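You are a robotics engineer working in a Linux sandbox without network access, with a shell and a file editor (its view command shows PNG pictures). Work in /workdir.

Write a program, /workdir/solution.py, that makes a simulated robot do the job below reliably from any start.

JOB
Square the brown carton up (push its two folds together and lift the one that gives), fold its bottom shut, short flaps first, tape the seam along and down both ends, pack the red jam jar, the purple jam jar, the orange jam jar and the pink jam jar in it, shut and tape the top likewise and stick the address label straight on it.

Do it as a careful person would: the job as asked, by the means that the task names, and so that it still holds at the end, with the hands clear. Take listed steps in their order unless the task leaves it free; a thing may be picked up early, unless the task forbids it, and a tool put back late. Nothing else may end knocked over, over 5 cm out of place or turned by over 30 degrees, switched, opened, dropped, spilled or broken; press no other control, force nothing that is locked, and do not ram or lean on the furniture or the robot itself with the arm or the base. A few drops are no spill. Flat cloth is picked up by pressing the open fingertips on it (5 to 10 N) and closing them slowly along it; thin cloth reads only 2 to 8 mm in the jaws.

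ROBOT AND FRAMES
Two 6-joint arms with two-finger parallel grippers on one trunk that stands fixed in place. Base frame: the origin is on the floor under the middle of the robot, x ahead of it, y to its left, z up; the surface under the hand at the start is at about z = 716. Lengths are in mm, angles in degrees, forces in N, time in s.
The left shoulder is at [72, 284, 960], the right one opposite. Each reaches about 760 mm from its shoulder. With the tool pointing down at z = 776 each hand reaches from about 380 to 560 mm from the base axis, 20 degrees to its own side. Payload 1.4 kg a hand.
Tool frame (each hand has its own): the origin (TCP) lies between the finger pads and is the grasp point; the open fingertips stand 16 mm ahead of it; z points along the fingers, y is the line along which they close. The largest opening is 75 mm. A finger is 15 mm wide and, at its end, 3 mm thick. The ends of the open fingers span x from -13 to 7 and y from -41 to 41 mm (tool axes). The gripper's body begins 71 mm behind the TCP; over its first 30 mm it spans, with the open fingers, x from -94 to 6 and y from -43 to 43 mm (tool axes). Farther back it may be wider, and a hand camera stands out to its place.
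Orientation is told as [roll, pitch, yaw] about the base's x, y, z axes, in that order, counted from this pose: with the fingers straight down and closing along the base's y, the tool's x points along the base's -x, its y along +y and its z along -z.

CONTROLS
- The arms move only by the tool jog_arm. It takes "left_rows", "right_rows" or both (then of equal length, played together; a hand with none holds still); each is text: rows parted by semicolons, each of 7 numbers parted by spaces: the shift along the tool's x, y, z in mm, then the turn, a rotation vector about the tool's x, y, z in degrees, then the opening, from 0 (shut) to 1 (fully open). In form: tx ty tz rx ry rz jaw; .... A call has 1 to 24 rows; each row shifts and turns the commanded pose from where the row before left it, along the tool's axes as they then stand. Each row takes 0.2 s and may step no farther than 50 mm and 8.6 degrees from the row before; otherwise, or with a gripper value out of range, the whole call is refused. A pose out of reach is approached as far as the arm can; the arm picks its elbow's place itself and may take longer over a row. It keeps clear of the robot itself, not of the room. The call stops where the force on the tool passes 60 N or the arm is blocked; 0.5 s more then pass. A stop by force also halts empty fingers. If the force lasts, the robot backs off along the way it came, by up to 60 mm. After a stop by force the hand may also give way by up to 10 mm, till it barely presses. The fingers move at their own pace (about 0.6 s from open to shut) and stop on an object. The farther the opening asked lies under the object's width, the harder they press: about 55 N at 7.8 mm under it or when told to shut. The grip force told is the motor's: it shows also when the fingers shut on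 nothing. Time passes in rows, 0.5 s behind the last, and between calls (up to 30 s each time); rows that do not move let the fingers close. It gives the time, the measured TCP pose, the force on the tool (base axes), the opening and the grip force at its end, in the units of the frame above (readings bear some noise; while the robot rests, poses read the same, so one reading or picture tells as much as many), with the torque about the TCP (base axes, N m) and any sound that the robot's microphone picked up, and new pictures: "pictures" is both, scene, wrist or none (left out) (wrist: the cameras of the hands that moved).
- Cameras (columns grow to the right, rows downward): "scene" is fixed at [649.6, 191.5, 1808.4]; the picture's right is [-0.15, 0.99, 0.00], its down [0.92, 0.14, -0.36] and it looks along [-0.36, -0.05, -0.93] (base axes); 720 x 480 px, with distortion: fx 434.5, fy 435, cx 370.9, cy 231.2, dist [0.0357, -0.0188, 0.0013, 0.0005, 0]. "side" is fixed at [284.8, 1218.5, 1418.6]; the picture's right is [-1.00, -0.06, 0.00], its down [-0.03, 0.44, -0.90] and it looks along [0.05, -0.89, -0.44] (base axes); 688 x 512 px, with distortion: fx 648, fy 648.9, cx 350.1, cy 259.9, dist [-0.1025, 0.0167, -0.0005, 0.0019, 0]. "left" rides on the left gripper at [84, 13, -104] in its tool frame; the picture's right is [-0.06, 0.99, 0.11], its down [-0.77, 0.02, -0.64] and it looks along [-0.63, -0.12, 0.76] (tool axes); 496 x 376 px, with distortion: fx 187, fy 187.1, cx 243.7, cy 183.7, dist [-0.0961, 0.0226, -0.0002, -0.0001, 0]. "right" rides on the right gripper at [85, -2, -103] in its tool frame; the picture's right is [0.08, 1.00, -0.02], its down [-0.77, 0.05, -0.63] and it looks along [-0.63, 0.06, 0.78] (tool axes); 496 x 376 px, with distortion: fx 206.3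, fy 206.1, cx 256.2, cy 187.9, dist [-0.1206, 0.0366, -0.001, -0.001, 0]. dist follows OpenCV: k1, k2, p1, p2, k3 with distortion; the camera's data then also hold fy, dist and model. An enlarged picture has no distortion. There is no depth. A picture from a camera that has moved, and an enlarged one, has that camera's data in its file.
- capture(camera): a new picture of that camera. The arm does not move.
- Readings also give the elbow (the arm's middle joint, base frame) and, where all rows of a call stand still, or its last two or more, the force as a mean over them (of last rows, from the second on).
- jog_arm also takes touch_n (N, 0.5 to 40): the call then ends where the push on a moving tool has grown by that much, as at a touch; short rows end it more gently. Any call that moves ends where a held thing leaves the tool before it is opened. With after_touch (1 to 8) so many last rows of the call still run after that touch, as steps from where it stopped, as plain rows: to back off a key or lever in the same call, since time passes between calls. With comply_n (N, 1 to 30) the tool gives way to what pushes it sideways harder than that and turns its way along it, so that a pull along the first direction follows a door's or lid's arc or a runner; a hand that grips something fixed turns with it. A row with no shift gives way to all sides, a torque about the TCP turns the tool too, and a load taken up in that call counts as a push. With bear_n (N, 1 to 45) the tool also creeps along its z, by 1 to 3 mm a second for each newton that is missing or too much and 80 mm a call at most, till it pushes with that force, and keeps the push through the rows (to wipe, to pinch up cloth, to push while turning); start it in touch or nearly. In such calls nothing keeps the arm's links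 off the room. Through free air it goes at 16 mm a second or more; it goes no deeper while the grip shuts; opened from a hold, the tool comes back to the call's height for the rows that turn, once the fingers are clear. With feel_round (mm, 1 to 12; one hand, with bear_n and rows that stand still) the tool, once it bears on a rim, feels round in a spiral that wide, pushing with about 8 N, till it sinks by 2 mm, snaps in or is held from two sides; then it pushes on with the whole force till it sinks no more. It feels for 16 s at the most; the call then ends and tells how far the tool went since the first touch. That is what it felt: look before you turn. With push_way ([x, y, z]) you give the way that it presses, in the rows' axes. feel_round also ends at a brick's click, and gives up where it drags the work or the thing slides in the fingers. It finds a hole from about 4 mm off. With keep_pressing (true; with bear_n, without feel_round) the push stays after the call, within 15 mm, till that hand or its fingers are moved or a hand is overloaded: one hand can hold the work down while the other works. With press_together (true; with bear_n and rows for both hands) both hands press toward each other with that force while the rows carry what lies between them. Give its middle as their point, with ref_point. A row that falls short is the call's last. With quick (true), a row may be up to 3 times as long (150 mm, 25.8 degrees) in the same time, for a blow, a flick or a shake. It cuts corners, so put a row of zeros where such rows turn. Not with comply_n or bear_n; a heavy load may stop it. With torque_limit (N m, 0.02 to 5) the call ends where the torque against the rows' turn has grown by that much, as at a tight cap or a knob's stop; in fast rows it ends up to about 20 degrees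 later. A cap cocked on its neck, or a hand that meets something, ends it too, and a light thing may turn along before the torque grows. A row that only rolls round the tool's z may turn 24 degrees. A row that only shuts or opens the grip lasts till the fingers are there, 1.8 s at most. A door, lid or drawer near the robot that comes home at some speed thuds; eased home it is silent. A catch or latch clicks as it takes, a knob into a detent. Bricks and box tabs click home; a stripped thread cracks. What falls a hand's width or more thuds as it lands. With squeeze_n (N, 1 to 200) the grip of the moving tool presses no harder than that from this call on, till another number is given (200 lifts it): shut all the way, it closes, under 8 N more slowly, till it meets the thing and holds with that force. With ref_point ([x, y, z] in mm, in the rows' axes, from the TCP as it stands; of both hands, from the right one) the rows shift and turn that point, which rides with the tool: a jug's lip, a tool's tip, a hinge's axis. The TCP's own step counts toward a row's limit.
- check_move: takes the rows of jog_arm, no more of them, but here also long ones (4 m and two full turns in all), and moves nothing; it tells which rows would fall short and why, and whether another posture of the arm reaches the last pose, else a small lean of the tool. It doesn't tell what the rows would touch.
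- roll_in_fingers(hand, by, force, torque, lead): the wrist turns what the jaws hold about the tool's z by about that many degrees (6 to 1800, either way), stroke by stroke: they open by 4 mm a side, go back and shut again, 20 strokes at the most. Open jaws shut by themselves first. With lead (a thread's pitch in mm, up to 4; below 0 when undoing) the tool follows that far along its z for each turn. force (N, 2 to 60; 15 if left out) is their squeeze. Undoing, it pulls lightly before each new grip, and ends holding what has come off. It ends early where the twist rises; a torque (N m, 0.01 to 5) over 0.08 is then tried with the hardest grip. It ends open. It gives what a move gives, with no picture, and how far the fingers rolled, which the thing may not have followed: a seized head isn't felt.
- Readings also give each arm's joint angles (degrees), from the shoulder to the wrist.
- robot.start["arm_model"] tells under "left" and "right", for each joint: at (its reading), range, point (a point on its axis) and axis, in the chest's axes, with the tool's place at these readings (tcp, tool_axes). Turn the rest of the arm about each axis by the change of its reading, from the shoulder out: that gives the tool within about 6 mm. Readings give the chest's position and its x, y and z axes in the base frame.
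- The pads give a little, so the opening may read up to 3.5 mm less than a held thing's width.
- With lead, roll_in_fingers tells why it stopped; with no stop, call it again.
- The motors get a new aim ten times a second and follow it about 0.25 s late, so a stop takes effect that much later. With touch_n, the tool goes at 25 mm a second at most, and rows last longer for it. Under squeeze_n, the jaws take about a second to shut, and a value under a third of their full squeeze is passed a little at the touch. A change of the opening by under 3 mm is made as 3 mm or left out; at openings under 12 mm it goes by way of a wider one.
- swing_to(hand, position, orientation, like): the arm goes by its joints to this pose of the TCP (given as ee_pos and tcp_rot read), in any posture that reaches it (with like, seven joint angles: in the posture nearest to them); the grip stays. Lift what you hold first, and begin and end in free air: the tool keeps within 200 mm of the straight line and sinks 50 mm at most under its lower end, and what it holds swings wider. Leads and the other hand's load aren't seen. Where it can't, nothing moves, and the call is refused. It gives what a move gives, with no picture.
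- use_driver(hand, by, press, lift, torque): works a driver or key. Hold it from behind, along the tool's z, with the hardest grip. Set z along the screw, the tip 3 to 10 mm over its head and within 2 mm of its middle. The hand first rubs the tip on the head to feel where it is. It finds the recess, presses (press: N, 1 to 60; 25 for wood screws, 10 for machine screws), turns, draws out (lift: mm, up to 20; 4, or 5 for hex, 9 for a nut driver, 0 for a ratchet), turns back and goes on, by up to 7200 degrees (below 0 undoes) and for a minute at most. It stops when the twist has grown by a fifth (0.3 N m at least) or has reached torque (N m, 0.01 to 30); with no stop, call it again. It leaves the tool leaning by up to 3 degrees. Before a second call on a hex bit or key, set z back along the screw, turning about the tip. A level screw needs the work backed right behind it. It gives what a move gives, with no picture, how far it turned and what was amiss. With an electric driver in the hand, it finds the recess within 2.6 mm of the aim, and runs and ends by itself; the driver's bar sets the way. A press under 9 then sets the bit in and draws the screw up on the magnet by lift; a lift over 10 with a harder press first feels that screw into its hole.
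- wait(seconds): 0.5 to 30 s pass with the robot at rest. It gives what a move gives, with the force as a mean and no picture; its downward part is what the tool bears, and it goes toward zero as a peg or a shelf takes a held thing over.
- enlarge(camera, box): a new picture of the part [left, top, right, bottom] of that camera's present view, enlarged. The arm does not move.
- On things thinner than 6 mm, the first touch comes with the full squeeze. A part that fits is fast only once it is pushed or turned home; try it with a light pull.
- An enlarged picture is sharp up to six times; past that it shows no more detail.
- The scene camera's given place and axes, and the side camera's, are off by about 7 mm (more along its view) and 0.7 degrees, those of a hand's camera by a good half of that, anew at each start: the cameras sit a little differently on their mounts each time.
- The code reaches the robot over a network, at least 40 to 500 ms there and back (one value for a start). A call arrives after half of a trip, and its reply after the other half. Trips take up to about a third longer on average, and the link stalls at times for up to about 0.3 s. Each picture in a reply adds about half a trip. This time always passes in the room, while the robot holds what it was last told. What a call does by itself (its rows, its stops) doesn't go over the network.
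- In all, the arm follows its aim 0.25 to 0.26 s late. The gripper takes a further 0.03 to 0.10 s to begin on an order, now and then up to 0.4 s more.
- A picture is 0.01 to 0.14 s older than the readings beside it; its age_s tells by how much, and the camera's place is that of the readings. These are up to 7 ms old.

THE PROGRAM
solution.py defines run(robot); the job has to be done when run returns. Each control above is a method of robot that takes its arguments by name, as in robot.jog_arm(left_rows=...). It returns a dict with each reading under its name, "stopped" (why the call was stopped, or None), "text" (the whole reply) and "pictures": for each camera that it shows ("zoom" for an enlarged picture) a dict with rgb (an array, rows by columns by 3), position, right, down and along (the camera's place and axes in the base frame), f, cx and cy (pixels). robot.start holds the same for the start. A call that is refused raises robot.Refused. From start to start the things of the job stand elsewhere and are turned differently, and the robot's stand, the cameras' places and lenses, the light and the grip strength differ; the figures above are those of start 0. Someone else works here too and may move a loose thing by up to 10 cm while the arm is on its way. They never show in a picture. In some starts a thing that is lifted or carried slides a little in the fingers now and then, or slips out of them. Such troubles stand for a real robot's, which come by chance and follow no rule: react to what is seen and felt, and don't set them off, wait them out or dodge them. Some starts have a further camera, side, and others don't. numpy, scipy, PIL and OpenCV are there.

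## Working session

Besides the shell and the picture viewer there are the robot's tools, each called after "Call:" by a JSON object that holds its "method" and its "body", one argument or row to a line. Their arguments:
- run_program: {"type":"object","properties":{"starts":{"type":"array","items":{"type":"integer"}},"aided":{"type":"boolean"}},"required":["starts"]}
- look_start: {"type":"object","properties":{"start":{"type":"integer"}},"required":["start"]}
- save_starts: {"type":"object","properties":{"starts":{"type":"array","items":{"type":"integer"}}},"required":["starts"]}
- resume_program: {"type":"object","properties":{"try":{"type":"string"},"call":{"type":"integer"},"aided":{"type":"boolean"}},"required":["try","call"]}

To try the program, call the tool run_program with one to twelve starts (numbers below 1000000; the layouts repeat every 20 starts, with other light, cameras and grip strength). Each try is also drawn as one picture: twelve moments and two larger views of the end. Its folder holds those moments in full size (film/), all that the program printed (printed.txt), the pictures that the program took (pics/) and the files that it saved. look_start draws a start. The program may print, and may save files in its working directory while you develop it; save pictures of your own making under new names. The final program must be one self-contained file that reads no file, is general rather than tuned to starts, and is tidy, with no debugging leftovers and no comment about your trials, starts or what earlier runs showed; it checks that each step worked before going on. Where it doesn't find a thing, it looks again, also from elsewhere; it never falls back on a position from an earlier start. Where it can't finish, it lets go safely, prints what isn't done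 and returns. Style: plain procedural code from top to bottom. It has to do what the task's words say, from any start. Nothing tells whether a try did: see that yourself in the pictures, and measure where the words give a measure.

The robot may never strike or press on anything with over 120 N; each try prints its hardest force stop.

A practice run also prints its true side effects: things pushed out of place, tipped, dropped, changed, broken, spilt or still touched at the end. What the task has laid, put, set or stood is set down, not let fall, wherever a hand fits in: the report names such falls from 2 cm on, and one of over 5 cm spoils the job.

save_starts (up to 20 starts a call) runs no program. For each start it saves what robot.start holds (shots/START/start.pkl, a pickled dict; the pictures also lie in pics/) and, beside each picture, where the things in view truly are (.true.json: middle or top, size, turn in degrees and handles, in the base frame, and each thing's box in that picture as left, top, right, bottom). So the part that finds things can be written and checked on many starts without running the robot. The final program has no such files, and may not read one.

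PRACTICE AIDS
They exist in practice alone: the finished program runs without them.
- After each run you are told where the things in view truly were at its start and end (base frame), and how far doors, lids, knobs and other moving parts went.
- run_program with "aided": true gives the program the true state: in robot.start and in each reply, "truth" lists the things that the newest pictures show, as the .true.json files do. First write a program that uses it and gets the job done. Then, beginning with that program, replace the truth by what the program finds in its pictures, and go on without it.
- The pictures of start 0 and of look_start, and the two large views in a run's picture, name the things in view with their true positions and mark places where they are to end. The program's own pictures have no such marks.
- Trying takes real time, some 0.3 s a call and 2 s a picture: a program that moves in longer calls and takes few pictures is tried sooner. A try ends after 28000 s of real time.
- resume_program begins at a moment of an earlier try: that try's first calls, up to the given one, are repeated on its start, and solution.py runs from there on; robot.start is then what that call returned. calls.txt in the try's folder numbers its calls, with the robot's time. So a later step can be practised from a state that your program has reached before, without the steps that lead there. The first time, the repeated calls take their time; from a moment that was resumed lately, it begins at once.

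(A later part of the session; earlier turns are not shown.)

```bash
cd /workdir && cat src/d_survey.py src/e_plan.py
```

```text
# ---------------------------------------------------------------- getting to know the arms

def survey_postures(hand, view, count=12):
    """Postures far apart from each other, on the hand's own side, from which its camera sees the flat carton."""
    side = 1 if hand == "left" else -1
    q = np.random.default_rng(1).uniform((-60, -15, 40, -78, 25, -112), (60, 85, 165, 78, 155, 112), (30000, 6))
    spheres = balls(hand, q)
    q = q[(room(spheres, hand).min(axis=0) > 40) & ((side * spheres[..., 1] - spheres[..., 3]).min(axis=1) > 45)]
    p, R = forward(hand, view["arms"][hand][0])
    eye, A = R.T @ (view["eye"] - p), R.T @ view["axes"]
    angles = np.arange(0, 360, 15)
    rim = np.column_stack([75 + np.clip(250 * cos(angles), -180, 180), np.clip(180 * sin(angles), -130, 130), 0 * angles])
    rim = S["carton"][PLACE] + rim @ carton_axes(S["carton"]).T
    sights = []
    for p, R, spheres in zip(*forward(hand, q), balls(hand, q)):
        trial = dict(view, eye=p + R @ eye, axes=R @ A, balls=spheres[:16])
        away = trial["eye"] - rim.mean(axis=0)
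        sights.append(in_sight(trial, rim).mean() - max(0, 0.55 - unit(away)[2]) * 3 - max(0, norm(away) - 480) / 300)
    q = q[np.array(sights) >= min(0.78, np.sort(sights)[-60])]
    scaled, chosen = q / vec(25, 25, 30, 40, 35, 70), [0]
    for _ in range(count):
        chosen.append(norm(scaled[:, None] - scaled[chosen]).min(axis=1).argmax())
    return sorted(q[chosen[1:]], key=lambda one: one[5])


def sighting(view):
    """The flat carton's pose in a camera's own axes, with the weights that its six numbers deserve, or None."""
    doubt = np.r_[30, 30, 30, 5, 5, 5, np.zeros(9)]
    numbers, cover, share = fit([develop(view)], brown, upper_face, S["carton"], doubt, (60, 30, 15, 8, 4, 4))
    log("sight", view["n"], view["camera"], fm((numbers - S["carton"])[:6], 1), fm(np.sqrt(np.diag(cover)), 1), "%.2f" % share)  #DEV
    if share < 0.6:
        return None
    A, arm = carton_axes(numbers), np.radians(numbers[PLACE] - view["eye"])
    spin, wobble = np.eye(6), np.eye(6)
    spin[3:, 3:], wobble[:3, 3:] = A[:, [2, 0, 1]], np.cross(arm, np.eye(3))
    cover = 2 * spin @ cover @ spin.T + wobble * vec(0.7, 0.7, 0.7, 0.15, 0.15, 0.15) ** 2 @ wobble.T * (view["camera"] in HANDS)
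    return view, (numbers[PLACE] - view["eye"]) @ view["axes"], view["axes"].T @ A, np.linalg.inv(np.linalg.cholesky(cover))


def calibrate(views):
    """Finds the arms' and the cameras' errors that make all pictures agree on the flat carton. Gives the pictures that do."""
    sightings = [found for found in map(sighting, views) if found]
    # For each arm: the joints' offsets, the base's shift and tilt, the camera's shift and turn. Then the scene camera's, and the hand cameras' scale.
    usual = np.r_[np.tile(np.r_[0, 0.25, 0.3, np.zeros(7), -0.7, np.zeros(6)], 2), np.zeros(6), 1.008]
    spread = np.r_[np.tile(np.repeat([0.5, 2.2, 20, 0.3, 3, 0.25], [3, 3, 3, 2, 3, 3]), 2), 4, 4, 10, 0.45, 0.45, 0.45, 0.01]

    def misses(x):
        parts = [(x[4:] - usual) / spread]
        S["carton"][:4], S["mount"]["scene"] = x[:4], x[38:44]
        for hand, arm in zip(HANDS, x[4:38].reshape(2, -1)):
            S["offsets"][hand], S["mount"][hand] = arm[:6], arm[11:]
            S["base"][hand] = BASE[hand] + arm[6:9], from_rotvec(vec(*arm[9:11], 0))
            ahead = BASE[hand] + vec(280, 0, -100)
            parts.append((forward(hand, joints(hand, *rectified(hand, ahead, DOWN_POSE)) + arm[:6])[0] - ahead - 3 * UP) / 4)
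        for view, place, A, weights in sightings:
            eye, C = camera_pose(view)
            parts.append(weights @ np.r_[eye + C @ place * x[44] ** (view["camera"] in HANDS) - x[:3], rotvec(C @ A @ about(2, -x[3]))])
        return np.concatenate(parts)

    solved = least_squares(misses, np.r_[S["carton"][:4], usual], loss="soft_l1", f_scale=2.0, ftol=1e-4, x_scale=np.r_[5, 5, 5, 1, spread])
    left_over = norm(misses(solved.x)[len(usual) + 6:].reshape(-1, 6))
    S["table"] = S["carton"][2] - CARD / 2
    log("calib", fm(S["carton"][:4], 1), fm(left_over), "scale %.3f" % solved.x[44], *[fm(a, 1) for a in solved.x[4:38].reshape(2, -1)])  #DEV
    return [view for (view, *_), miss in zip(sightings, left_over) if miss < 8]


def overview(robot):
    """A picture of the whole table, with the arms out of the way."""
    swing(robot, aside("left"), aside("right"))
    S["scene"] = look(robot, "scene")
    return S["scene"]


def watching(hand, point):
    """A waypoint from which a hand's camera, held high, looks toward a place."""
    way = unit((point - BASE[hand]) * (1, 1, 0))
    return tip(hand, vec(*(BASE[hand] + 270 * way)[:2], S["table"] + 290), lean(way, 5, -way))


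def look_down(robot, hand, point):
    swing(robot, **{hand: watching(hand, point)})
    return look(robot, hand)


def search(robot, name, finder, hand, view=None):
    """What a finder gives: from the picture at hand, else from a clear overview, else from a hand's camera."""
    side = 1 if hand == "left" else -1
    for take in (lambda: view or look(robot, "scene"), lambda: overview(robot),
                 lambda: look_down(robot, hand, vec(450, 150 * side, 0)), lambda: look_down(robot, hand, vec(450, 450 * side, 0))):
        found = finder(robot, take())
        if found is not None:
            return found
    raise Trouble("the %s was not found" % name)


def get_to_know_arms(robot):
    """Looks at the flat carton from many postures, which shows the arms' and cameras' errors and the table's height."""
    S["things"] = {"low things": [(vec(500, 0, 700), np.eye(3), vec(500, 900, 130))], "placard": [(vec(900, 0, 700), np.eye(3), vec(320, 900, 320))],
                   "bench": [(vec(300, -900, 700), np.eye(3), vec(600, 440, 200))]}
    grip(robot, 0.0, 0.0)
    for _ in range(3):
        S["carton"] = search(robot, "carton", lambda _, view: find_flat_carton(view), "left", overview(robot))
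        middle = S["carton"][PLACE] + 75 * carton_axes(S["carton"])[:, 0]
        views = [look(robot, "scene", middle, 260)]
        for pair in zip(*[survey_postures(hand, look(robot, hand)) for hand in HANDS]):
            swing(robot, *[(*forward(hand, q), 0.0) for hand, q in zip(HANDS, pair)])
            S["reading"] = robot.wait(seconds=0.5)
            views += [look(robot, hand) for hand in HANDS]
        calibrate(views)
        good = calibrate(views)
        tints = {camera: [view["tint"] for view in good if view["camera"] == camera] for camera in S["mount"]}
        if tints["scene"] and min(len(tints[hand]) for hand in HANDS) >= 8:
            S["tint"] = {camera: np.median(seen, axis=0) for camera, seen in tints.items()}
            return
    raise Trouble("the pictures of the carton do not agree")


def find_jars(robot, view, count):
    """The lids of the jars that are still to be packed; their size tells their height."""
    tray = lying(S["tray"], 40)[0]
    near = look(robot, "scene", tray, 210) if view["camera"] == "scene" else view
    lids = find_lids(near, tray, 210)
    if len(lids) >= count:
        return find_lids(near, tray, 210, [TRAY_FLOOR + JAR_SHAPE * np.mean(lids[:count], axis=0)[3]])[:count]


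def jar_boxes(lids):
    return [(lid[:3] - UP * 37, about(2, yaw), vec(27, 12, 37)) for lid in lids for yaw in (0, 45, 90, 135)]


def take_stock(robot):
    """Finds all things on the table."""
    view = overview(robot)
    S["on table"] = find_table(view)
    S["gun"] = search(robot, "tape gun", find_gun, "left", view)
    S["label"] = search(robot, "label", find_label, "left", view)
    S["tray"] = search(robot, "tray", find_tray, "right", view)
    S["lids"] = search(robot, "set of jars", lambda robot, view: find_jars(robot, view, 4), "right", view)
    S["things"] = {"gun": gun_boxes(S["gun"]), "feeder": feeder_boxes(S["label"]), "tray": tray_boxes(S["tray"]), "jars": jar_boxes(S["lids"])}
    known = covered(view, joined(carton_slabs(S["carton"]), *[slab(*box) for boxes in S["things"].values() for box in boxes]), 10)
    S["things"].update(placard=find_placard(view, known), cloth=find_cloth(view), bench=find_bench())


# ---------------------------------------------------------------- holds, and places that leave room for them

def hold(hand, point, R, jaw=0.0, push=0 * UP, at=FINGERTIP):
    """What a hand is to do, told in the axes of the thing that it works on."""
    return hand, point, R, jaw, push, at


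def shifted(holds, by, back=0.0):
    """Holds moved aside and drawn back along the fingers, without their push."""
    return [hold(hand, point + by - back * R[:, 2], R, jaw, at=at) for hand, point, R, jaw, _, at in holds]


def opposed(left, right, squeeze):
    """Two holds that also squeeze along the level line between them."""
    line = unit((right[1] - left[1]) * (1, 1, 0)) * squeeze
    return [(*one[:4], one[4] + side * line, one[5]) for one, side in ((left, 1), (right, -1))]


ROOM = (0 * X, np.eye(3))


def moved(frame, holds):
    """Holds on a thing, told in the axes in which its frame is."""
    origin, A = frame
    return [(hand, origin + A @ point, A @ R, jaw, A @ push, at) for hand, point, R, jaw, push, at in holds]


def waypoints(frame, holds):
    ways = {}
    for one in moved(frame, holds):
        ways.setdefault(one[0], []).append(tip(*one))
    return ways


def reach(robot, frame, holds, **options):
    """Swings the hands to a hold each."""
    swing(robot, **{hand: way[0] for hand, way in waypoints(frame, holds).items()}, **options)


def work(robot, frame, *stages, step=12.0, **options):
    """Moves the hands through their holds, stage by stage."""
    move(robot, **waypoints(frame, sum(stages, [])), step=step, **options)


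def approach(robot, frame, holds, locate):
    """Brings the hands near a thing and looks again from there, till it has stayed where it was. Gives its frame."""
    for _ in range(4):
        reach(robot, frame, holds)
        before, frame = frame, locate(robot)
        if norm(frame[0] - before[0]) < 10 and norm(rotvec(before[1].T @ frame[1])) < 6:
            return frame
    raise Trouble("the thing does not stay in its place")


def sweep(first, last, step=8):
    return np.linspace(first, last, 2 + int(abs(last - first) / step))


def grid(*ranges):
    return np.stack(np.meshgrid(*ranges, indexing="ij"), axis=-1).reshape(-1, len(ranges)).astype(float)


def placed(places, local):
    """Balls given in a thing's own axes, for each x, y and yaw of it on the table."""
    middles = local[:, :3] @ about(2, -places[..., 2]) + (places * (1, 1, 0) + UP * S["table"])[..., None, :]
    return np.concatenate([middles, np.broadcast_to(local[:, 3:], middles.shape[:-1] + (1,))], axis=-1)


def best_place(places, bulk, stages, but=(), cost=0.0):
    """The place of a thing that leaves most room round its bulk and for the hands at the stages of a step, and that room.
    Degrees to a joint's limit count like millimetres."""
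    A, spheres = about(2, places[:, 2]), placed(places, bulk)

    def postures(hand, point, R, jaw, push, at):
        q = joints(hand, places * (1, 1, 0) + UP * S["table"] + A @ (point - R @ at), A @ R)
        return hand, q + give(hand, q, push * UP, at), jaw

    stages = [[postures(*one) for one in stage] for stage in stages]
    least = np.vstack([room(spheres, None, but)[1:], (on_map(S["on table"], spheres) + 6 * bulk[:, 2]).min(axis=1),
                       *[slack(q).min(axis=1) + 20 for stage in stages for _, q, _ in stage]]).min(axis=0).clip(None, 30)
    checked = np.zeros(len(places), bool)
    while not checked[best := (least - cost).argmax()]:
        some = np.argsort(np.where(checked, np.inf, cost - least))[:60]
        checked[some] = True
        for stage in stages:
            arms = {hand: balls(hand, q[some], jaw) for hand, q, jaw in stage}
            gaps = [room(arm, hand, but)[1:] for hand, arm in arms.items()]
            for gap in gaps:
                gap[0] += 15
            gaps += [balls_gap(*arms.values()) + 10] if len(arms) == 2 else []
            least[some] = np.vstack([least[some], *gaps]).min(axis=0)
    return places[best], least[best]


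def easiest(options, stages_of, enough=25):
    """The first option whose stages, told in the room's axes, leave the hands enough room, or else most."""
    def least(option):
        holds = sum(stages_of(option), [])
        arms = [(hand, joints(hand, point - R @ at, R), jaw) for hand, point, R, jaw, _, at in holds]
        return min(min(slack(q).min() + 20, room(balls(hand, q, jaw), hand, ("carton",))[1:].min() + 10, enough) for hand, q, jaw in arms)

    log("easiest", max(options, key=least), round(least(max(options, key=least))))  #DEV
    return max(options, key=least)
```

```bash
cd /workdir && cat src/f_square.py src/g_fold.py
```

```text
# ---------------------------------------------------------------- keeping track of the carton

def note_carton(numbers):
    S["carton"], S["things"]["carton"] = numbers, list(zip(*carton_slabs(numbers)))


def relocated(view, numbers):
    """The carton's numbers after a search for its shape all round the place where it was."""
    seen, found = from_above(view, card), []
    for turned in range(-40, 41, 8):
        trial = numbers + turned * np.eye(15)[YAW]
        inside = distance_inside(covered(view, carton_slabs(trial), 0))
        weights = np.where(inside > 0, np.where(inside < 20, 1, 0.4), -1.0 * (inside > -20)).astype(np.float32)
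        _, score, _, (j, i) = cv2.minMaxLoc(cv2.matchTemplate(np.pad(seen, 45), weights, cv2.TM_CCORR))
        trial[:2] += vec(i - 45, j - 45) * CELL * (view["eye"][2] - numbers[2]) / (view["eye"][2] - S["table"])
        found.append((score, *trial))
    return vec(*max(found)[1:])


def see_carton(robot, doubt, cameras=(), free=HANDS):
    """Measures the carton's numbers that are in doubt. If it is not plain to see, the free hands make way and look as well."""
    for _ in range(2):
        middle = carton_slabs(S["carton"])[0].mean(axis=0)
        views = [look(robot, "scene", middle, 300)] + [look(robot, camera) for camera in cameras]
        fits = [fit(views, brown, carton_slabs, S["carton"], doubt, (24, 14, 8, 5, 4))]
        if fits[0][2] < 0.8:
            fits.append(fit(views, brown, carton_slabs, relocated(views[0], S["carton"]), doubt, (24, 14, 8, 5, 4)))
        numbers, cover, share = max(fits, key=lambda found: found[2])
        tell_carton(views, numbers, doubt, cover, [f[2] for f in fits])  #DEV
        if share > 0.55 and cover[0, 0] + cover[1, 1] < 16:
            return note_carton(numbers)
        cameras = free
        swing(robot, **{hand: watching(hand, middle) for hand in free})
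    raise Trouble("the carton was not found")


def see_lying(robot):
    """The frame of the carton that lies on its front wall."""
    see_carton(robot, vec(20, 20, 0, 8, 0, 0, 20 * (S["carton"][SKEW] > 5), 0, 2, 10, 2, 0, 2, 2, 2))
    return lying(carton_place(), 0)


def carton_place():
    return S["carton"][[0, 1, YAW]]


# ---------------------------------------------------------------- squaring up

NEAR_PAD = vec(0, 37.5, 6)


def face_holder(force):
    return [hold("left", vec(75, 25, 9), lean(X, 40, -Y - X), 0.0, -UP * force)]


def flap_lifter(angle, force):
    """The open right hand with its near pad against the edge of the upper layer's long flap."""
    inward, onward = vec(0, cos(angle), -sin(angle)), vec(0, sin(angle), cos(angle))
    push = force * (inward * np.interp(angle, (10, 45), (1, 0.1)) + onward * np.interp(angle, (0, 4, 25), (-0.4, 0.4, 1.7)))
    return [hold("right", vec(122, -HALF_HIGH, 9.5) - FLAP * inward, lean(Y, 14 + angle / 4, X), 1.0, push, NEAR_PAD)]


def layer_holder(x, force):
    return [hold("left", vec(x, -111, CARD), axes(vec(0.4, 0.68, -1), 0.15 * Y - X), 0.0, -UP * force)]


def fold_pusher(angle):
    push = vec(-np.interp(angle, (10, 45), (11, 6)), 0, np.interp(angle, (2, 14, 40), (0, 2, 0)))
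    return [hold("right", vec(100 + 150 * cos(angle), -100, 150 * sin(angle) - 5), lean(-X, 15, -Y), 0.0, push)]


def wall_pusher(angle, force):
    part = np.interp(angle, (40, 90), (0, 1))
    point = 100 * X + (150 - 20 * part) * vec(cos(angle), 0, sin(angle)) - (1 - part) * vec(5, 0, 12) - 15 * Y
    push = force * (part * vec(-sin(angle), 0, cos(angle)) - 1.5 * (1 - part) * X)
    return [hold("right", point, lean(-X, 36, 0.5 * X - Y), 0.0, push)]


def squaring_place(places):
    """The best of some places for squaring the flat carton up, and the room there."""
    bulk = grid(np.linspace(-100, 250, 9), np.linspace(-124, 124, 7), [15], [0])
    bulk = np.vstack([bulk * (1, 1, 0.3, 1), *[grid([-103 - rise], np.linspace(-120, 120, 7), [rise], [-8]) for rise in (30, 58, 80, 106)]])
    stages = [face_holder(20) + shifted(flap_lifter(0, 0), -12 * Y), face_holder(20) + flap_lifter(80, 0),
              layer_holder(78, 22) + shifted(fold_pusher(2), 16 * X), fold_pusher(75), layer_holder(30, 22)]
    return best_place(places, bulk, stages, ("carton",), norm((places - carton_place()) * (1, 1, 3)) / 60)


def drag_flat(robot):
    """Slides the flat carton under two fingertips to where both hands can work on it."""
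    def fingers(place, down=0.0, onward=vec(0, 0, 0), up=0.0):
        points, ahead = placed(np.array([place, place + onward / 10]), np.array([(-70, 25, 8, 0), (215, 25, 8, 0)]))[..., :3]
        lengths = norm(ahead - points)[:, None] + 0.2
        pushes = down * (0.4 + lengths / lengths.max()) * (0.66 * (ahead - points) / lengths - UP)
        return [tip(hand, point + UP * up, outward(hand, point), 0.0, push) for hand, point, push in zip(HANDS, points, pushes)]

    goal, most = squaring_place(grid(np.arange(420, 540, 10), np.arange(-90, 240, 10), np.arange(-110, -69, 5)))
    log("flat goal", fm(goal), round(most))  #DEV
    for _ in range(4):
        if squaring_place(carton_place()[None])[1] > min(most - 5, 15):
            return
        swing(robot, *fingers(carton_place(), up=60))
        see_lying(robot)
        start = carton_place()
        stages = [fingers(start, up=30), fingers(start), fingers(start, 4)]
        stages += [fingers(place, 6, goal - start) for place in np.linspace(start, goal, 6)]
        move(robot, *map(list, zip(*stages, fingers(goal, 4), fingers(goal), fingers(goal, up=60))), step=10)
        note_carton(np.r_[goal[:2], S["carton"][2], goal[2], S["carton"][TIP:]])
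        see_lying(robot)


def open_folds(robot):
    """Bends up a flap of the upper layer, pins the lower layer there, and pushes the far fold in and up."""
    beside = shifted(flap_lifter(0, 0), -12 * Y)
    hover = shifted(face_holder(0) + beside, 45 * UP)
    frame = approach(robot, lying(carton_place(), 0), hover, see_lying)
    work(robot, frame, hover, face_holder(0) + beside, face_holder(20) + beside)
    work(robot, frame, flap_lifter(0, 0), *[flap_lifter(angle, 4) for angle in (0, *sweep(4, 80))], step=7)
    peek(robot, "lifted")  #DEV
    work(robot, frame, face_holder(20) + flap_lifter(60, 0), face_holder(0) + shifted(flap_lifter(45, 0), vec(0, -15, 15)),
         shifted(face_holder(0) + flap_lifter(45, 0), vec(0, 0, 70)))
    S["carton"][BOTTOM][2] = -40
    beside = shifted(fold_pusher(2), 16 * X)
    hover = shifted(layer_holder(78, 0), 0, 50) + shifted(beside, 45 * UP)
    frame = approach(robot, see_lying(robot), hover, see_lying)
    work(robot, frame, hover, layer_holder(78, 0) + beside, layer_holder(78, 22) + shifted(fold_pusher(2), -3 * UP))
    peek(robot, "pinned")  #DEV
    work(robot, frame, *map(fold_pusher, sweep(2, 75)), step=7)
    peek(robot, "opened")  #DEV
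    work(robot, frame, layer_holder(78, 22) + shifted(fold_pusher(65), 70 * X), layer_holder(78, 0), shifted(layer_holder(78, 0), 0, 50))
    S["carton"][SKEW] = 28


def set_creases(robot):
    """Pushes the half-open carton far over and holds it there, so that it springs back to square."""
    skew = S["carton"][SKEW]
    beside = shifted(wall_pusher(skew, 0), 35 * X)
    hover = shifted(layer_holder(30, 0), 0, 50) + shifted(beside, 30 * UP)
    frame = approach(robot, lying(carton_place(), 0), hover, see_lying)
    work(robot, frame, hover, layer_holder(30, 0) + beside, layer_holder(30, 22) + wall_pusher(skew, 0))
    work(robot, frame, *[wall_pusher(angle, 4) for angle in sweep(skew, 140)])
    peek(robot, "over")  #DEV
    robot.wait(seconds=25)
    work(robot, frame, *[wall_pusher(angle, 2) for angle in sweep(132, 84)], shifted(wall_pusher(75, 0), 60 * X))
    work(robot, frame, layer_holder(30, 0), shifted(layer_holder(30, 0), 0, 50))
    S["carton"][SKEW] = 88


def square_up(robot):
    for _ in range(8):
        see_lying(robot)
        if S["carton"][SKEW] > 78:
            return
        if S["carton"][SKEW] > 17:
            set_creases(robot)
        else:
            drag_flat(robot)
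            open_folds(robot)
    raise Trouble("the carton does not stay square")


# ---------------------------------------------------------------- standing the carton up

# A standing carton's frame lies at its middle, with x along the seam, away from the robot. The flaps that are up count as the top ones.
ON_FLAPS, ON_BOTTOM, HALF_BULK = HALF_HIGH + FLAP, HALF_HIGH + CARD / 2, vec(104, 79, 125)


def resting(middle, turned, skew, below, above):
    """The numbers of a carton with its middle at a place."""
    numbers = np.r_[0, 0, 0, turned, skew, np.full(4, below), above]
    numbers[PLACE] = middle - carton_slabs(numbers)[0][:4].mean(axis=0)
    return numbers


def carton_frame():
    return carton_slabs(S["carton"])[0][:4].mean(axis=0), about(2, S["carton"][YAW])


def see_standing(robot, free=HANDS, flaps=4.0):
    skew = 12 if S["carton"][BOTTOM][0] < 45 else 1
    see_carton(robot, np.r_[20, 20, 0, 10, 0, 0, skew, np.zeros(4), np.full(4, flaps)], free, free)
    return carton_frame()


def watch_carton(robot, hands=HANDS):
    swing(robot, **{hand: watching(hand, carton_frame()[0]) for hand in hands})


def flap_pinch(hand, style, jaw, skew=90.0):
    """A hand's fingers astride the upright short flap on its side; the style is their lean and the side of the camera."""
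    side, A = (1 if hand == "left" else -1), about(2, 90 - skew)
    point = side * (HALF_LONG * X + 15 * A[:, 1]) + 102 * UP
    return [hold(hand, point, A @ lean(-side * Y, style[0], side * style[1] * Y), jaw, at=0 * X)]


PINCH_STYLES = [(angle, side) for angle in (52, 60, 44, 68, 36, 76) for side in (1, -1)]


def uprighting(ahead):
    """The frames through which the carton goes from lying to standing, told by the short wall that is held."""
    middles, walls, _ = carton_slabs(S["carton"])
    B = np.column_stack([walls[1, :, 2], -walls[1, :, 0], -walls[1, :, 1]])
    goal, E = lying(S["spot"], ON_FLAPS)
    spin, frames = rotvec(about(2, ahead) @ E @ B.T), []
    for part in np.linspace(0, 1, 13):
        A = from_rotvec(spin * part) @ B
        middle = middles[1] + (goal - HALF_LONG * E[:, 0] - middles[1]) * part + HALF_LONG * A[:, 0]
        middle[2] = S["table"] + np.interp(part, (0, 0.5, 1), (8, 25, 16)) + np.abs(A[2]) @ HALF_BULK
        frames.append((middle, A))
    return [(middles[1] + HALF_LONG * B[:, 0], B)] + frames + [(middle - 14 * UP, A)]


def stand_up(robot):
    """Takes the squared carton by a bottom flap and stands it on its top flaps."""
    style, ahead = easiest([(style, ahead) for ahead in (-12, 0, 12) for style in PINCH_STYLES],
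                           lambda option: [moved(frame, flap_pinch("right", option[0], 0.0)) for frame in uprighting(option[1])[::2]])
    around, pinch = flap_pinch("right", style, 0.8), flap_pinch("right", style, 0.0)
    swing(robot, aside("left"))
    approach(robot, uprighting(ahead)[0], shifted(around, 0, 95), lambda robot: see_lying(robot) and uprighting(ahead)[0])
    frames = uprighting(ahead)
    work(robot, frames[0], shifted(around, 0, 95), around)
    grip(robot, right=0.0)
    peek(robot, "pinched")  #DEV
    if opening("right") < 1.5:
        raise Trouble("the flap was missed")
    work(robot, ROOM, *[moved(frame, pinch) for frame in frames[1:]], step=15)
    peek(robot, "stood")  #DEV
    grip(robot, right=0.8)
    work(robot, frames[-1], shifted(around, 30 * UP, 45))
    note_carton(resting(lying(S["spot"], ON_FLAPS)[0], (S["spot"][2] + ahead + 14, 90, 0), 104, 0, vec(0, 0, -35, 0)))


def set_right(robot):
    """Takes the open carton by both short flaps and stands it square on the spot where it is worked on."""
    for _ in range(4):
        watch_carton(robot)
        frame, skew = see_standing(robot), S["carton"][SKEW]
        goal = lying(S["spot"], frame[0][2] - S["table"])
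        if norm(frame[0] - goal[0]) < 14 and abs(S["carton"][YAW] - S["spot"][2]) < 4 and abs(skew - 90) < 3:
            return
        styles = {hand: easiest(PINCH_STYLES, lambda style: [moved(frame, flap_pinch(hand, style, 0.8, skew)), moved(goal, flap_pinch(hand, style, 0.8))])
                  for hand in HANDS}

        def pinches(jaw, skew):
            return sum((flap_pinch(hand, style, jaw, skew) for hand, style in styles.items()), [])

        frame = approach(robot, frame, shifted(pinches(0.8, skew), 35 * UP, 45), see_standing)
        work(robot, frame, pinches(0.8, skew))
        grip(robot, 0.0, 0.0)
        peek(robot, "both")  #DEV
        work(robot, ROOM, moved(frame, shifted(pinches(0.0, skew), 10 * UP)), moved(goal, shifted(pinches(0.0, 90 - 0.8 * (skew - 90)), 10 * UP)),
             moved(goal, shifted(pinches(0.0, 90), 10 * UP) + pinches(0.0, 90)), degrees=4)
        peek(robot, "trued")  #DEV
        grip(robot, 0.6, 0.6)
        work(robot, goal, shifted(pinches(0.6, 90), 35 * UP, 45))
        note_carton(resting(goal[0], (S["spot"][2], 90, 0), 90, S["carton"][BOTTOM][0], S["carton"][TOP]))
    raise Trouble("the carton does not stand square")


# ---------------------------------------------------------------- folding

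def flap_push(hand, hinge, out, angle, radius, R, force, jaw=0.0, at=FINGERTIP):
    """A finger on the outside of a flap that is folded in by an angle, with the downward part of its force."""
    point = hinge + (UP * cos(angle) - out * sin(angle)) * radius + (out * cos(angle) + UP * sin(angle)) * 3 + UP * 4
    return hold(hand, point, R, jaw, -UP * force * sin(angle), at)


def short_folders(angle, force):
    """One finger of the open left hand on the far short flap and the right hand, a little ahead of it, on the near one."""
    lead = min(angle * 1.25, 98)
    return opposed(flap_push("left", vec(HALF_LONG, 20, 44.4), X, angle, 62, lean(-Y, 28, Y), force, 1.0, vec(0, 40, 16)),
                   flap_push("right", vec(-HALF_LONG, -12, 44.4), -X, lead, 58, lean(vec(1, 0.4, 0), 45, -Y), force), force * cos(angle))


def left_folder(angle, force):
    return flap_push("left", vec(0, HALF_SHORT, HALF_HIGH), Y, angle, 54, lean(-Y, 38, -X), force)


def right_folder(angle, force):
    return flap_push("right", vec(0, -HALF_SHORT, HALF_HIGH), -Y, angle, 56, lean(vec(0.47, 1, 0), 38, -X), force)


def seam_holder(angle, force, x=30.0, radius=76.0):
    """The right hand's fingers on the edge of the right long flap; when it is shut, they lie across the seam."""
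    way = vec(0.21, 1, 0)
    one = flap_push("right", vec(x, -HALF_SHORT, HALF_HIGH), -Y, angle, radius, lean(way, 48, way), 0, 0.0, vec(-10, 0, 7))
    return [(*one[:4], force * vec(0, cos(angle), -sin(angle)), one[5])]


def sink(robot, hand, height, most):
    """Presses the fingertips down to a height, with no more than so many newtons."""
    for _ in range(4):
        point, down = fingertip(hand), -felt(hand)[2]
        if point[2] < height + 3 or down > most - 2:
            return
        move(robot, **{hand: tip(hand, vec(*point[:2], max(height, point[2] - 12)), pose(hand)[1], None, -UP * min(down + 1, most - 4))})


def fold_short_flaps(robot):
    """Folds both short flaps in; the open left hand is left holding them down, a finger on each."""
    def apart(angle, out, up):
        left, right = short_folders(angle, 0)
        return shifted([left], vec(out, 0, up)) + shifted([right], vec(-out, 0, up))

    frame = approach(robot, carton_frame(), apart(0, 40, 50), see_standing)
    work(robot, frame, apart(0, 40, 0), *[short_folders(angle, min(angle / 8, 4)) for angle in sweep(0, 96)])
    sink(robot, "right", frame[0][2] + 42, 12)
    sink(robot, "left", frame[0][2] + 44, 18)
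    work(robot, frame, apart(90, 20, 40)[1:], apart(90, 60, 110)[1:], step=15)
    sink(robot, "left", frame[0][2] + 38, 22)
    S["carton"][TOP][1::2] = 92
    peek(robot, "short", ("scene", "left", "right"))  #DEV


def fold_long_flaps(robot):
    """Folds the long flaps over the short ones; the right hand is left holding the seam shut."""
    flare = min(S["carton"][TOP][2], 0)
    frame = see_standing(robot, ("right",))
    holding = moved((-frame[0] @ frame[1], frame[1].T), [hold("left", fingertip("left"), pose("left")[1], 1.0, felt("left") * UP)])[0]
    reach(robot, frame, shifted([right_folder(flare, 0)], vec(0, -35, 55)))
    work(robot, frame, shifted([right_folder(flare, 0)], -30 * Y))
    forces = [(angle, np.clip((angle - flare) / 6, 0, 5)) for angle in sweep(flare, 45)]
    work(robot, frame, *[opposed(holding, right_folder(angle, force), force * cos(angle)) for angle, force in forces])
    peek(robot, "right")  #DEV
    leaving = [hold("left", point, holding[2], 1.0) for point in (vec(0, 35, 100), vec(0, 70, 165))]
    leaving += shifted([left_folder(0, 0)], vec(0, 35, 60)) + shifted([left_folder(0, 0)], 30 * Y)
    work(robot, frame, leaving, [right_folder(angle, 7) for angle in (50, 60, 78, 88)], step=15)
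    peek(robot, "out")  #DEV
    work(robot, frame, *[opposed(left_folder(angle, min(angle / 5, 7)), right_folder(88, 9), min(angle / 5, 5) * cos(angle)) for angle in sweep(0, 92)],
         [left_folder(92, 11), right_folder(90, 7)])
    S["carton"][TOP] = 90
    robot.wait(seconds=6)
    frame = see_standing(robot, ())
    work(robot, frame, *[shifted([right_folder(angle, 0)], UP * (90 - angle) / 3) for angle in (75, 60, 45)])
    S["things"].pop("carton")
    reach(robot, frame, shifted(seam_holder(48, 0), 12 * UP))
    work(robot, frame, *[seam_holder(angle, (angle - 45) / 8) for angle in sweep(50, 90)], seam_holder(90, 16))
    work(robot, frame, [left_folder(90, 0)], shifted([left_folder(90, 0)], vec(0, 60, 70)), step=15)
    note_carton(S["carton"])
    peek(robot, "held", ("scene", "left", "right"))  #DEV
```

```bash
cd /workdir && cat src/h_tape.py dev/devlib2.py dev/d1.py dev/d2.py dev/dry2.py
```

```text
# ---------------------------------------------------------------- the tape gun

def gun_grasp(for_taping, jaw, askew=0.0):
    """The left hand on the gun's handle. For taping it has to sit the other way round, for which the gun must lie across the arm's way."""
    point, R = (vec(-44, -17, -3), lean(X, 8, X)) if for_taping else (vec(-44, -17, 6), lean(X, 2, -X))
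    return [hold("left", point, about(2, askew) @ R, jaw, at=0 * X)]


def gun_in_hand(for_taping):
    """The gun's frame in the tool's axes, as a grasp should leave it."""
    _, point, R, *_ = gun_grasp(for_taping, 0.0)[0]
    return -point @ R, R.T


def see_gun(robot):
    S["gun"] = search(robot, "tape gun", find_gun, "left")
    S["things"]["gun"] = gun_boxes(S["gun"])
    return lying(S["gun"], GUN_HEIGHT)


def take_gun(robot, for_taping):
    frame = lying(S["gun"], GUN_HEIGHT)
    askew = easiest((0, -10, 10, -20, 20, -30, 30, -40, 40), lambda askew: [moved(frame, gun_grasp(for_taping, 1.0, askew))], 16)
    around = gun_grasp(for_taping, 1.0, askew)
    frame = approach(robot, frame, shifted(around, 75 * UP), see_gun)
    work(robot, frame, shifted(around, 50 * UP), around)
    grip(robot, 0.0)
    if not 12 < opening("left") < 32:
        raise Trouble("the tape gun was missed")
    S["in hand"] = origin, A = gun_in_hand(for_taping)
    S["things"].pop("gun")
    S["load"]["left"] = np.column_stack([origin + GUN_BALLS[:, :3] @ A.T, GUN_BALLS[:, 3]]), 4 * UP, origin + A @ vec(16, -15, 0)
    work(robot, frame, shifted(gun_grasp(for_taping, 0.0, askew), 40 * UP))
    peek_gun(robot, "taken")  #DEV


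def lay_gun(robot, for_taping, place):
    frame = lying(place, GUN_HEIGHT)
    reach(robot, frame, shifted(gun_grasp(for_taping, 0.0), 40 * UP), step=22)
    work(robot, frame, gun_grasp(for_taping, 0.0), step=8)
    S["load"]["left"] = EMPTY
    work(robot, frame, gun_grasp(for_taping, 0.0))
    grip(robot, 0.8)
    work(robot, frame, shifted(gun_grasp(for_taping, 0.8), 75 * UP))
    S["gun"], S["things"]["gun"] = place, gun_boxes(place)
    peek_gun(robot, "laid")  #DEV


def roller_hold(x, z, slant, push=0 * X, y=0.0):
    """The gun with its roller at a place over the seam, its nose slanting down and back."""
    origin, A = S["in hand"]
    nose, back = -vec(cos(slant), 0, sin(slant)), vec(-sin(slant), 0, cos(slant))
    return [hold("left", vec(x, y, z), np.column_stack([nose, back, np.cross(nose, back)]) @ A.T, 0.0, vec(*push), origin + A @ (ROLLER - 2.5 * Y))]


def tape_seam(robot):
    """Rolls the tape up the near wall, along the seam and down the far wall, and cuts it there."""
    frame = carton_frame()
    reach(robot, frame, roller_hold(-60, 100, 78, y=170), step=25)
    work(robot, frame, roller_hold(-100, 90, 82, y=60), roller_hold(-130, 80, 82), step=15)
    peek_gun(robot, "near", frame)  #DEV
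    work(robot, frame, roller_hold(-130, 5, 82), roller_hold(-115.5, 5, 82, (5, 0, 0)), step=8)
    peek_gun(robot, "press", frame)  #DEV
    work(robot, frame, roller_hold(-115.5, 40, 82, (5, 0, 0.5)), roller_hold(-115.5, 50, 82, (3, 0, 0.5)), roller_hold(-112, 64, 82, (0.5, 0, 0.5)),
         roller_hold(-95, 64, 82, (0.5, 0, 0)), roller_hold(-92, 62, 82, (0.5, 0, -6)), roller_hold(-20, 62, 76, (0.5, 0, -6)), step=6)
    peek_gun(robot, "half", frame)  #DEV
    beside = seam_holder(90, 0, 0, 21)
    work(robot, frame, seam_holder(90, 0), shifted(seam_holder(90, 0) + beside, 15 * UP), beside, seam_holder(90, 14, 0, 21), step=8)
    work(robot, frame, *[roller_hold(x, 62, slant, (0.5, 0, -6)) for x, slant in ((30, 65), (70, 48), (100, 32))], step=10, degrees=3)
    peek_gun(robot, "along", frame)  #DEV
    work(robot, frame, roller_hold(115, 62, 30, (0.5, 0, -2)), roller_hold(128, 58, 30, (0.5, 0, 0)), roller_hold(128, 38, 30),
         roller_hold(115.5, 35, 32, (-6, 0, -0.5)), roller_hold(115.5, -3, 32, (-6, 0, -0.5)), step=8)
    peek_gun(robot, "wall", frame)  #DEV
    S["heard"].clear()
    work(robot, frame, roller_hold(115.5, -3, 54, (-6, 0, -0.5)), step=8, degrees=3)
    peek_gun(robot, "cut", frame)  #DEV
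    work(robot, frame, roller_hold(115.5, 5, 50), roller_hold(140, 10, 45), roller_hold(140, 100, 45), step=8)
    work(robot, frame, beside, shifted(beside, vec(0, -50, 70)))
    work(robot, frame, roller_hold(20, 150, 60, y=170), step=25)
    peek(robot, "taped", ("scene", "right"))  #DEV


# ---------------------------------------------------------------- turning the carton over

def wall_clamp(part, squeeze, out=0.0):
    """Fingertips on both long walls, at a part of the quarter turn that the carton makes between them."""
    left, right = about(1, 85 * part - 30) @ lean(-Y, 47, -X), about(1, 58 * part - 66) @ lean(Y, 45, -X)
    bearing = 0.45 * UP * (squeeze > 0)
    return opposed(hold("left", (78.5 + out) * Y, left, 0.0, bearing), hold("right", -(78.5 + out) * Y, right, 0.0, bearing), squeeze)


def quarter_turn(robot, middle, yaw, height):
    """Clamps the carton a little short of its middle of mass, lifts it so that its far end swings down, and sets it down on that."""
    frame = middle + about(2, yaw) @ vec(-25, 0, 8), about(2, yaw)
    low, A = lying(S["spot"] - (0, 0, 12), height + 21)
    high = vec(*low[:2], S["table"] + 195) - 40 * A[:, 0]
    reach(robot, frame, shifted(wall_clamp(0, 0, 40), 120 * UP))
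    work(robot, frame, wall_clamp(0, 0, 30), wall_clamp(0, 0), wall_clamp(0, 7), step=10)
    peek(robot, "clamped")  #DEV
    work(robot, ROOM, moved((vec(*frame[0][:2], high[2]), frame[1]), wall_clamp(0.1, 7)),
         *[moved((high, A), wall_clamp(part, 7)) for part in np.linspace(0.1, 1, 12)], degrees=5)
    peek(robot, "turned")  #DEV
    work(robot, (low, A), wall_clamp(1, 7), step=8)
    work(robot, (low, A), wall_clamp(1, 0), shifted(wall_clamp(1, 0, 30), 8 * UP), shifted(wall_clamp(0.7, 0, 40), 150 * UP))


def tumbled(quarters, place):
    """The numbers of the carton with its taped bottom up, facing away from the robot, or down."""
    turned = ((place[2], -90, 0), (place[2] + 90, 0, -90), (place[2], 90, 0))[quarters]
    return resting(lying(place, (ON_FLAPS, HALF_LONG + CARD / 2, ON_BOTTOM)[quarters])[0], turned, 90, 90, np.zeros(4))


def turn_over(robot):
    quarters = 0
    note_carton(tumbled(0, (*carton_frame()[0][:2], S["carton"][YAW])))
    for _ in range(5):
        watch_carton(robot)
        see_carton(robot, np.r_[20, 20, 0, 10, np.zeros(7), np.full(4, 3)], HANDS)
        if quarters == 2:
            return
        middle = carton_frame()[0] + 12 * carton_axes(S["carton"])[:, 1]
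        quarter_turn(robot, middle, S["carton"][YAW] - 90 * quarters, (103.5, 62)[quarters])
        quarters += 1
        note_carton(tumbled(quarters, S["spot"]))


# ---------------------------------------------------------------- where to work

def work_spot():
    """Where on the table the standing carton can be folded, taped and turned over."""
    S["in hand"] = gun_in_hand(True)
    stages = [short_folders(0, 0), shifted(short_folders(0, 0)[1:], -40 * X), shifted([left_folder(0, 0)], 30 * Y), shifted([right_folder(0, 0)], -30 * Y),
              [left_folder(92, 11), right_folder(88, 9)], seam_holder(90, 16), seam_holder(90, 14, 0, 21)]
    stages += [roller_hold(*at) for at in ((-130, 80, 82), (-125, 5, 82), (-20, 62, 76), (128, 62, 30), (128, -3, 32), (115, -3, 54))]
    stages = [moved((height * UP, np.eye(3)), stage) for height in (ON_FLAPS, ON_BOTTOM) for stage in stages]
    bulk = grid(np.linspace(-104, 104, 5), np.linspace(-79, 79, 4), (0, 60, 170), [10])
    places = grid(np.arange(380, 480, 10), np.arange(-130, 170, 10), np.arange(16, 50, 4))
    return best_place(places, bulk, stages, ("carton",), norm((places - (425, -40, 28)) * (1, 0.4, 3)) / 10)


def gun_park():
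    """Where the gun can lie across the left arm's way, clear of the work."""
    bulk = np.vstack([GUN_BALLS + (0, 0, GUN_HEIGHT, 0), [(*point, 0) for point in (HUB, ROLLER, vec(-10, -15, 0))]])
    stages = [shifted(gun_grasp(for_taping, 0.8), height * UP) for for_taping in (False, True) for height in (GUN_HEIGHT, 100)]
    places = grid(np.arange(200, 620, 16), np.arange(100, 640, 16), np.r_[-132:-30:8, 40:140:8])
    return best_place(places, bulk, stages, ("gun",), norm(places - S["gun"]) / 40)

import pickle, os, json, time, zlib
from PIL import Image
DEV = {"n": 0, "t0": time.time(), "draw": False, "keep": True, "k": 0, "truth": []}
np.set_printoptions(precision=1, suppress=True, linewidth=200)


def log(*a):
    with open("log.txt", "a") as fh:
        print("[%d]" % DEV["n"], *a, file=fh)


class Counting:
    def __init__(self, robot):
        self._r = robot
        self.start = robot.start
        self.Refused = robot.Refused

    def __getattr__(self, name):
        f = getattr(self._r, name)

        def g(**k):
            r = f(**k)
            DEV["n"] += 1
            if "truth" in r:
                DEV["truth"] = r["truth"]
            for line in r["text"].split("\n"):
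                if name in ("jog_arm", "wait") and not line.startswith(("left_", "right_", "clock", "chest", "left joints", "right joints", "stops so")):
                    log("   >>", line[:200])
            return r
        return g


def save_state():
    os.makedirs("state", exist_ok=True)
    s = dict(S)
    s["reading"] = {k: v for k, v in S["reading"].items() if k not in ("pictures", "truth")}
    if "scene" in s:
        s["scene"] = {k: v for k, v in s["scene"].items() if k != "hues"}
        s["scene"]["rgb"] = s["scene"]["rgb"][:, :, :0]
    pickle.dump(s, open("state/%d.pkl" % DEV["n"], "wb"))


def after_call(reply):
    with open("moves.pkl", "ab") as fh:
        pickle.dump((DEV["n"], reply["clock"], {h: (S["sent"][h], motor_angles(h), S["aim"][h], DEV["tracks"].get(h)) for h in HANDS}, DEV["truth"]), fh)
    save_state()


def begin(robot, resume=None):
    robot = Counting(robot)
    if resume:
        n = max(k for k in (int(f[:-4]) for f in os.listdir("/workdir/runs/%s/state" % resume[0])) if k <= resume[1])
        S.update(pickle.load(open("/workdir/runs/%s/state/%d.pkl" % (resume[0], n), "rb")))
        DEV["n"] = resume[1]
    DEV["truth"] = robot.start.get("truth", [])
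    return robot


def keep_view(view):
    view["n"], view["truth"] = DEV["n"], DEV["truth"]
    if DEV["keep"]:
        os.makedirs("views", exist_ok=True)
        v = dict(view, rgb=cv2.imencode(".jpg", view["rgb"], [cv2.IMWRITE_JPEG_QUALITY, 97, cv2.IMWRITE_JPEG_SAMPLING_FACTOR, cv2.IMWRITE_JPEG_SAMPLING_FACTOR_444])[1], truth=DEV["truth"])
        pickle.dump(v, open("views/%03d_%s.pkl" % (DEV["n"], view["camera"]), "wb"))


def load_view(path):
    v = pickle.load(open(path, "rb"))
    v["rgb"] = cv2.imdecode(v["rgb"], 1)
    return develop(v)


def draw_fit(views, slabs, marks):
    if not DEV["draw"]:
        return
    os.makedirs("my", exist_ok=True)
    for view, (which, local, normal, pixels) in zip(views, marks):
        im = view["rgb"].copy()
        for m, A, h in zip(*slabs):
            ring = np.vstack([np.linspace(a, b, 8) for a, b in (((1, 1, 0), (1, -1, 0)), ((1, -1, 0), (-1, -1, 0)), ((-1, -1, 0), (-1, 1, 0)), ((-1, 1, 0), (1, 1, 0)))])
            uv = project(view, m + (ring * h) @ A.T)
            if np.isfinite(uv).all():
                cv2.polylines(im, [(uv * 8).astype(np.int32)], False, (255, 255, 255), 1, cv2.LINE_AA, 3)
        for p, e in zip(pixels, misfit(view, slabs, (which, local, normal, pixels))):
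            if np.isfinite(p).all():
                cv2.circle(im, tuple(int(round(x)) for x in p), 2, (0, 255, 0) if abs(e) < 2.5 else (255, 0, 255), -1)
        Image.fromarray(im).save("my/%03d_%s.jpg" % (view["n"], view["camera"]), quality=85)


def check_tracks(tracks):
    DEV["tracks"] = {h: t[:, :6].astype(np.float32) for h, t in tracks.items()}
    B = {h: balls(h, tracks[h][:, 6:12], tracks[h][-1, 12]) if h in tracks else balls(h, S["aim"][h][:6], S["aim"][h][6]) for h in HANDS}
    for h, t in tracks.items():
        if DEV.get("lean" + h, 0) > DEV.get("tell lean", 7): log("   ~lean", h[0], DEV["lean" + h])
        DEV["lean" + h] = 0
        m = margin(t[1:, :6])
        if m.min() <= 0:
            log("   !! LIMIT", h, m.argmin(), "/", len(t), t[1 + m.argmin(), 6:12])
        g = box_gap(B[h], *beam(h))
        if g.min() < 1:
            log("   !! BEAM", h, g.argmin(), "/", len(t), round(g.min()))
    g = balls_gap(B["left"], B["right"])
    if g.min() < 5:
        log("   !! ARMS", g.argmin(), "/", len(g), round(g.min()))


def truth(name):
    for t in DEV["truth"]:
        if t["name"] == name:
            return t


def fm(v, d=0):
    return "(" + ",".join("%.*f" % (d, x + 0.0) for x in v) + ")"


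PARTS = ['brown carton'] + ['brown carton %s wall' % w for w in ('right', 'back', 'left')] + ['brown carton %s %s flap' % (w, e) for e in ('bottom', 'top') for w in ('front', 'right', 'back', 'left')]


def true_carton(T=None, guess=None):
    """Carton numbers from the truth (missing flaps keep the guess)."""
    T = {t["name"]: t for t in (DEV["truth"] if T is None else T)}
    x = np.array(S["carton"] if guess is None else guess, float)
    for i, n in enumerate(PARTS):
        if n in T and "now" in T[n]:
            if i > 3: x[3 + i] = T[n]["now"]
            else: x[SKEW] = 180 - T[n]["now"] if i == 2 else T[n]["now"]
    k = [i for i, n in enumerate(PARTS) if n in T]
    if len(k) < 4: return x * np.nan
    x[:6] = least_squares(lambda y: (carton_slabs(np.r_[y, x[6:]])[0][k] - [T[PARTS[i]]["centre"] for i in k]).ravel().tolist() + [y[5] * .05], x[:6]).x
    return x


def best_true(numbers):
    """The truth, told in the same labels as the given numbers."""
    T = {}
    for t in DEV.get("truths", []): T.update({k["name"]: k for k in t})
    k = [i for i, n in enumerate(PARTS) if n in T]
    if len(k) < 4: return None
    P = np.array([T[PARTS[i]]["centre"] for i in k], float)
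    ang = np.array([T[n].get("now", 0.0) if n in T else np.nan for n in PARTS], float)
    sk = np.nanmean([ang[1], 180 - ang[2], ang[3]]) if np.isfinite(ang[1:4]).any() else numbers[SKEW]
    best = None
    for walls, swap, skew in (((0, 1, 2, 3), 0, sk), ((2, 3, 0, 1), 0, sk), ((0, 3, 2, 1), 1, 180 - sk), ((2, 1, 0, 3), 1, 180 - sk)):
        src = list(walls) + [4 + 4 * swap + w for w in walls] + [8 - 4 * swap + w for w in walls]
        x = np.r_[numbers[:6], skew, np.nan_to_num(ang[src[4:]])]
        mine = [src.index(i) for i in k]
        r = least_squares(lambda y: np.r_[(carton_slabs(np.r_[y, x[6:]])[0][mine] - P).ravel(), (y[5] - numbers[5]) * .05], x[:6])
        c = norm(carton_slabs(x)[0][mine] - P).mean() + 3 * np.sqrt(r.cost / len(k))
        if best is None or c < best[0]: best = c, np.r_[r.x, skew, ang[src[4:]]]
    return best[1]


def brief(x):
    return fm(x[:3]) + " y%.0f t%.0f r%.0f sk%.0f " % tuple(x[3:7]) + fm(x[7:11]) + fm(x[11:])


def tell_carton(views, numbers, doubt, cover, shares):
    DEV["truths"] = [v["truth"] for v in views]
    t = best_true(numbers)
    with open("fits.pkl", "ab") as fh:
        pickle.dump(([(v["n"], v["camera"]) for v in views], S["carton"].copy(), doubt, numbers, t), fh)
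    log("see", len(views), brief(numbers), fm(shares, 2), "sd%.1f" % np.sqrt(cover[0, 0] + cover[1, 1]), "" if t is None else "ERR " + brief(numbers - t))


def hands():
    return " ".join("%s%s F%s g%.0f" % (h[0].upper(), fm(fingertip(h) - UP * S["table"]), fm(felt(h)), opening(h)) for h in HANDS)


def peek(robot, tag, cams=("scene",)):
    if not DEV.get("peek", True) or "truth" not in robot.start:
        return log("@", tag, hands())
    DEV["truths"] = [look(robot, c, *((carton_slabs(S["carton"])[0].mean(axis=0), 300) if c == "scene" else ()))["truth"] for c in cams]
    t = best_true(S["carton"])
    log("@", tag, "" if t is None else brief(t), hands())


def leaned(hand, n):
    DEV["lean" + hand] = max(DEV.get("lean" + hand, 0), n)


def peek_gun(robot, tag, frame=None):
    o = []
    if DEV.get("peek", True) and "truth" in robot.start:
        look(robot, "left")
        t = truth("red tape gun")
        if t: o = ["gun", fm(t["centre"]), "y%.0f t%.0f" % (t["yaw"], t["tilt"])]
        if t and len(S["load"]["left"][0]):
            p, R = pose("left"); o += ["in hand", fm(S["in hand"][1].T @ (R.T @ (t["centre"] - p) - S["in hand"][0]))]
    if frame is not None:
        at = S["in hand"][0] + S["in hand"][1] @ (ROLLER - 2.5 * Y)
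        o += ["roller", fm((fingertip("left", at) - frame[0]) @ frame[1]), "F", fm(felt("left", at) @ frame[1]), "R", fm((fingertip("right") - frame[0]) @ frame[1])]
    log("@", tag, *o, "g%.1f" % opening("left"), S["heard"][-4:])


def run(robot):
    robot = begin(robot); wake(robot)
    try:
        get_to_know_arms(robot)
        take_stock(robot)
        note_carton(S["carton"])
        square_up(robot)
    except Trouble as t:
        print("TROUBLE", t)
    print("calls", DEV["n"], "real", round(time.time() - DEV["t0"]))


def part2(robot):
    S["spot"], m = work_spot()
    log("spot", fm(S["spot"]), round(m))
    stand_up(robot)
    set_right(robot)


def part3(robot):
    S["things"]["zone"] = [(*lying(S["spot"] - (0, 0, 6), 100), vec(125, 100, 100))]
    S["park"], m = gun_park()
    S["things"].pop("zone")
    take_gun(robot, False)
    lay_gun(robot, False, S["park"])


def part4(robot):
    fold_short_flaps(robot)
    fold_long_flaps(robot)


def part5(robot):
    take_gun(robot, True)
    tape_seam(robot)
    lay_gun(robot, True, S["park"])
exec(open('/workdir/dev/off.py').read())
def setup(s):
    R=Fake(s); S.clear(); S.update(pickle.load(open(f'/workdir/out/lay{s}.pkl','rb'))); S['load']={h:EMPTY for h in HANDS}; S['reading']=R.r
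    S['sent']={h:motor_angles(h) for h in HANDS}; [take_aim(h,0) for h in HANDS]; note_carton(S['carton']); DEV['n']=0
    return Counting(R)
see_carton=lambda robot,*a,**k: note_carton(S['carton'])
peek=lambda *a:None
after_call=lambda r:None
exec(open('/workdir/dev/d2.py').read())
see_gun=lambda robot: lying(S['gun'],GUN_HEIGHT)
peek_gun=peek
_op=opening
opening=lambda h: max(_op(h),20)
LOG=[]
log=lambda *a: LOG.append('[%d]'%DEV['n']+' '.join(map(str,a)).strip())
def show(place,holds,height=0):
    W=waypoints(lying(vec(*place),height),holds); Q={h:state_of(h,w[0]) for h,w in W.items()}; B={h:balls(h,q[:6],q[6]) for h,q in Q.items()}
    o=[]
    for h in B: 
        g=box_gap(B[h][:,None],*BEAM); o+=[h[0],fm(Q[h][:6]),'beam %.0f:%d'%(g.min(),g.argmin())]
    if len(B)==2:
        g=norm(B['left'][:,None,:3]-B['right'][None,:,:3])-B['left'][:,None,3]-B['right'][None,:,3]; o+=['arms %.0f'%g.min(),np.array(np.unravel_index(g.argmin(),g.shape))]
    print(place,*o)
if __name__=='__main__':
  for s in eval(sys.argv[2]) if len(sys.argv)>2 else range(20):
    robot=setup(s); LOG.clear(); t=time.time()
    try: exec(sys.argv[1])
    except Trouble as e:
        import traceback; LOG.append('TROUBLE %s %s'%(e,[(f.name,f.lineno) for f in traceback.extract_tb(e.__traceback__)[2:-1]]))
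    print(s,'%.0fs'%(time.time()-t),*LOG)
```

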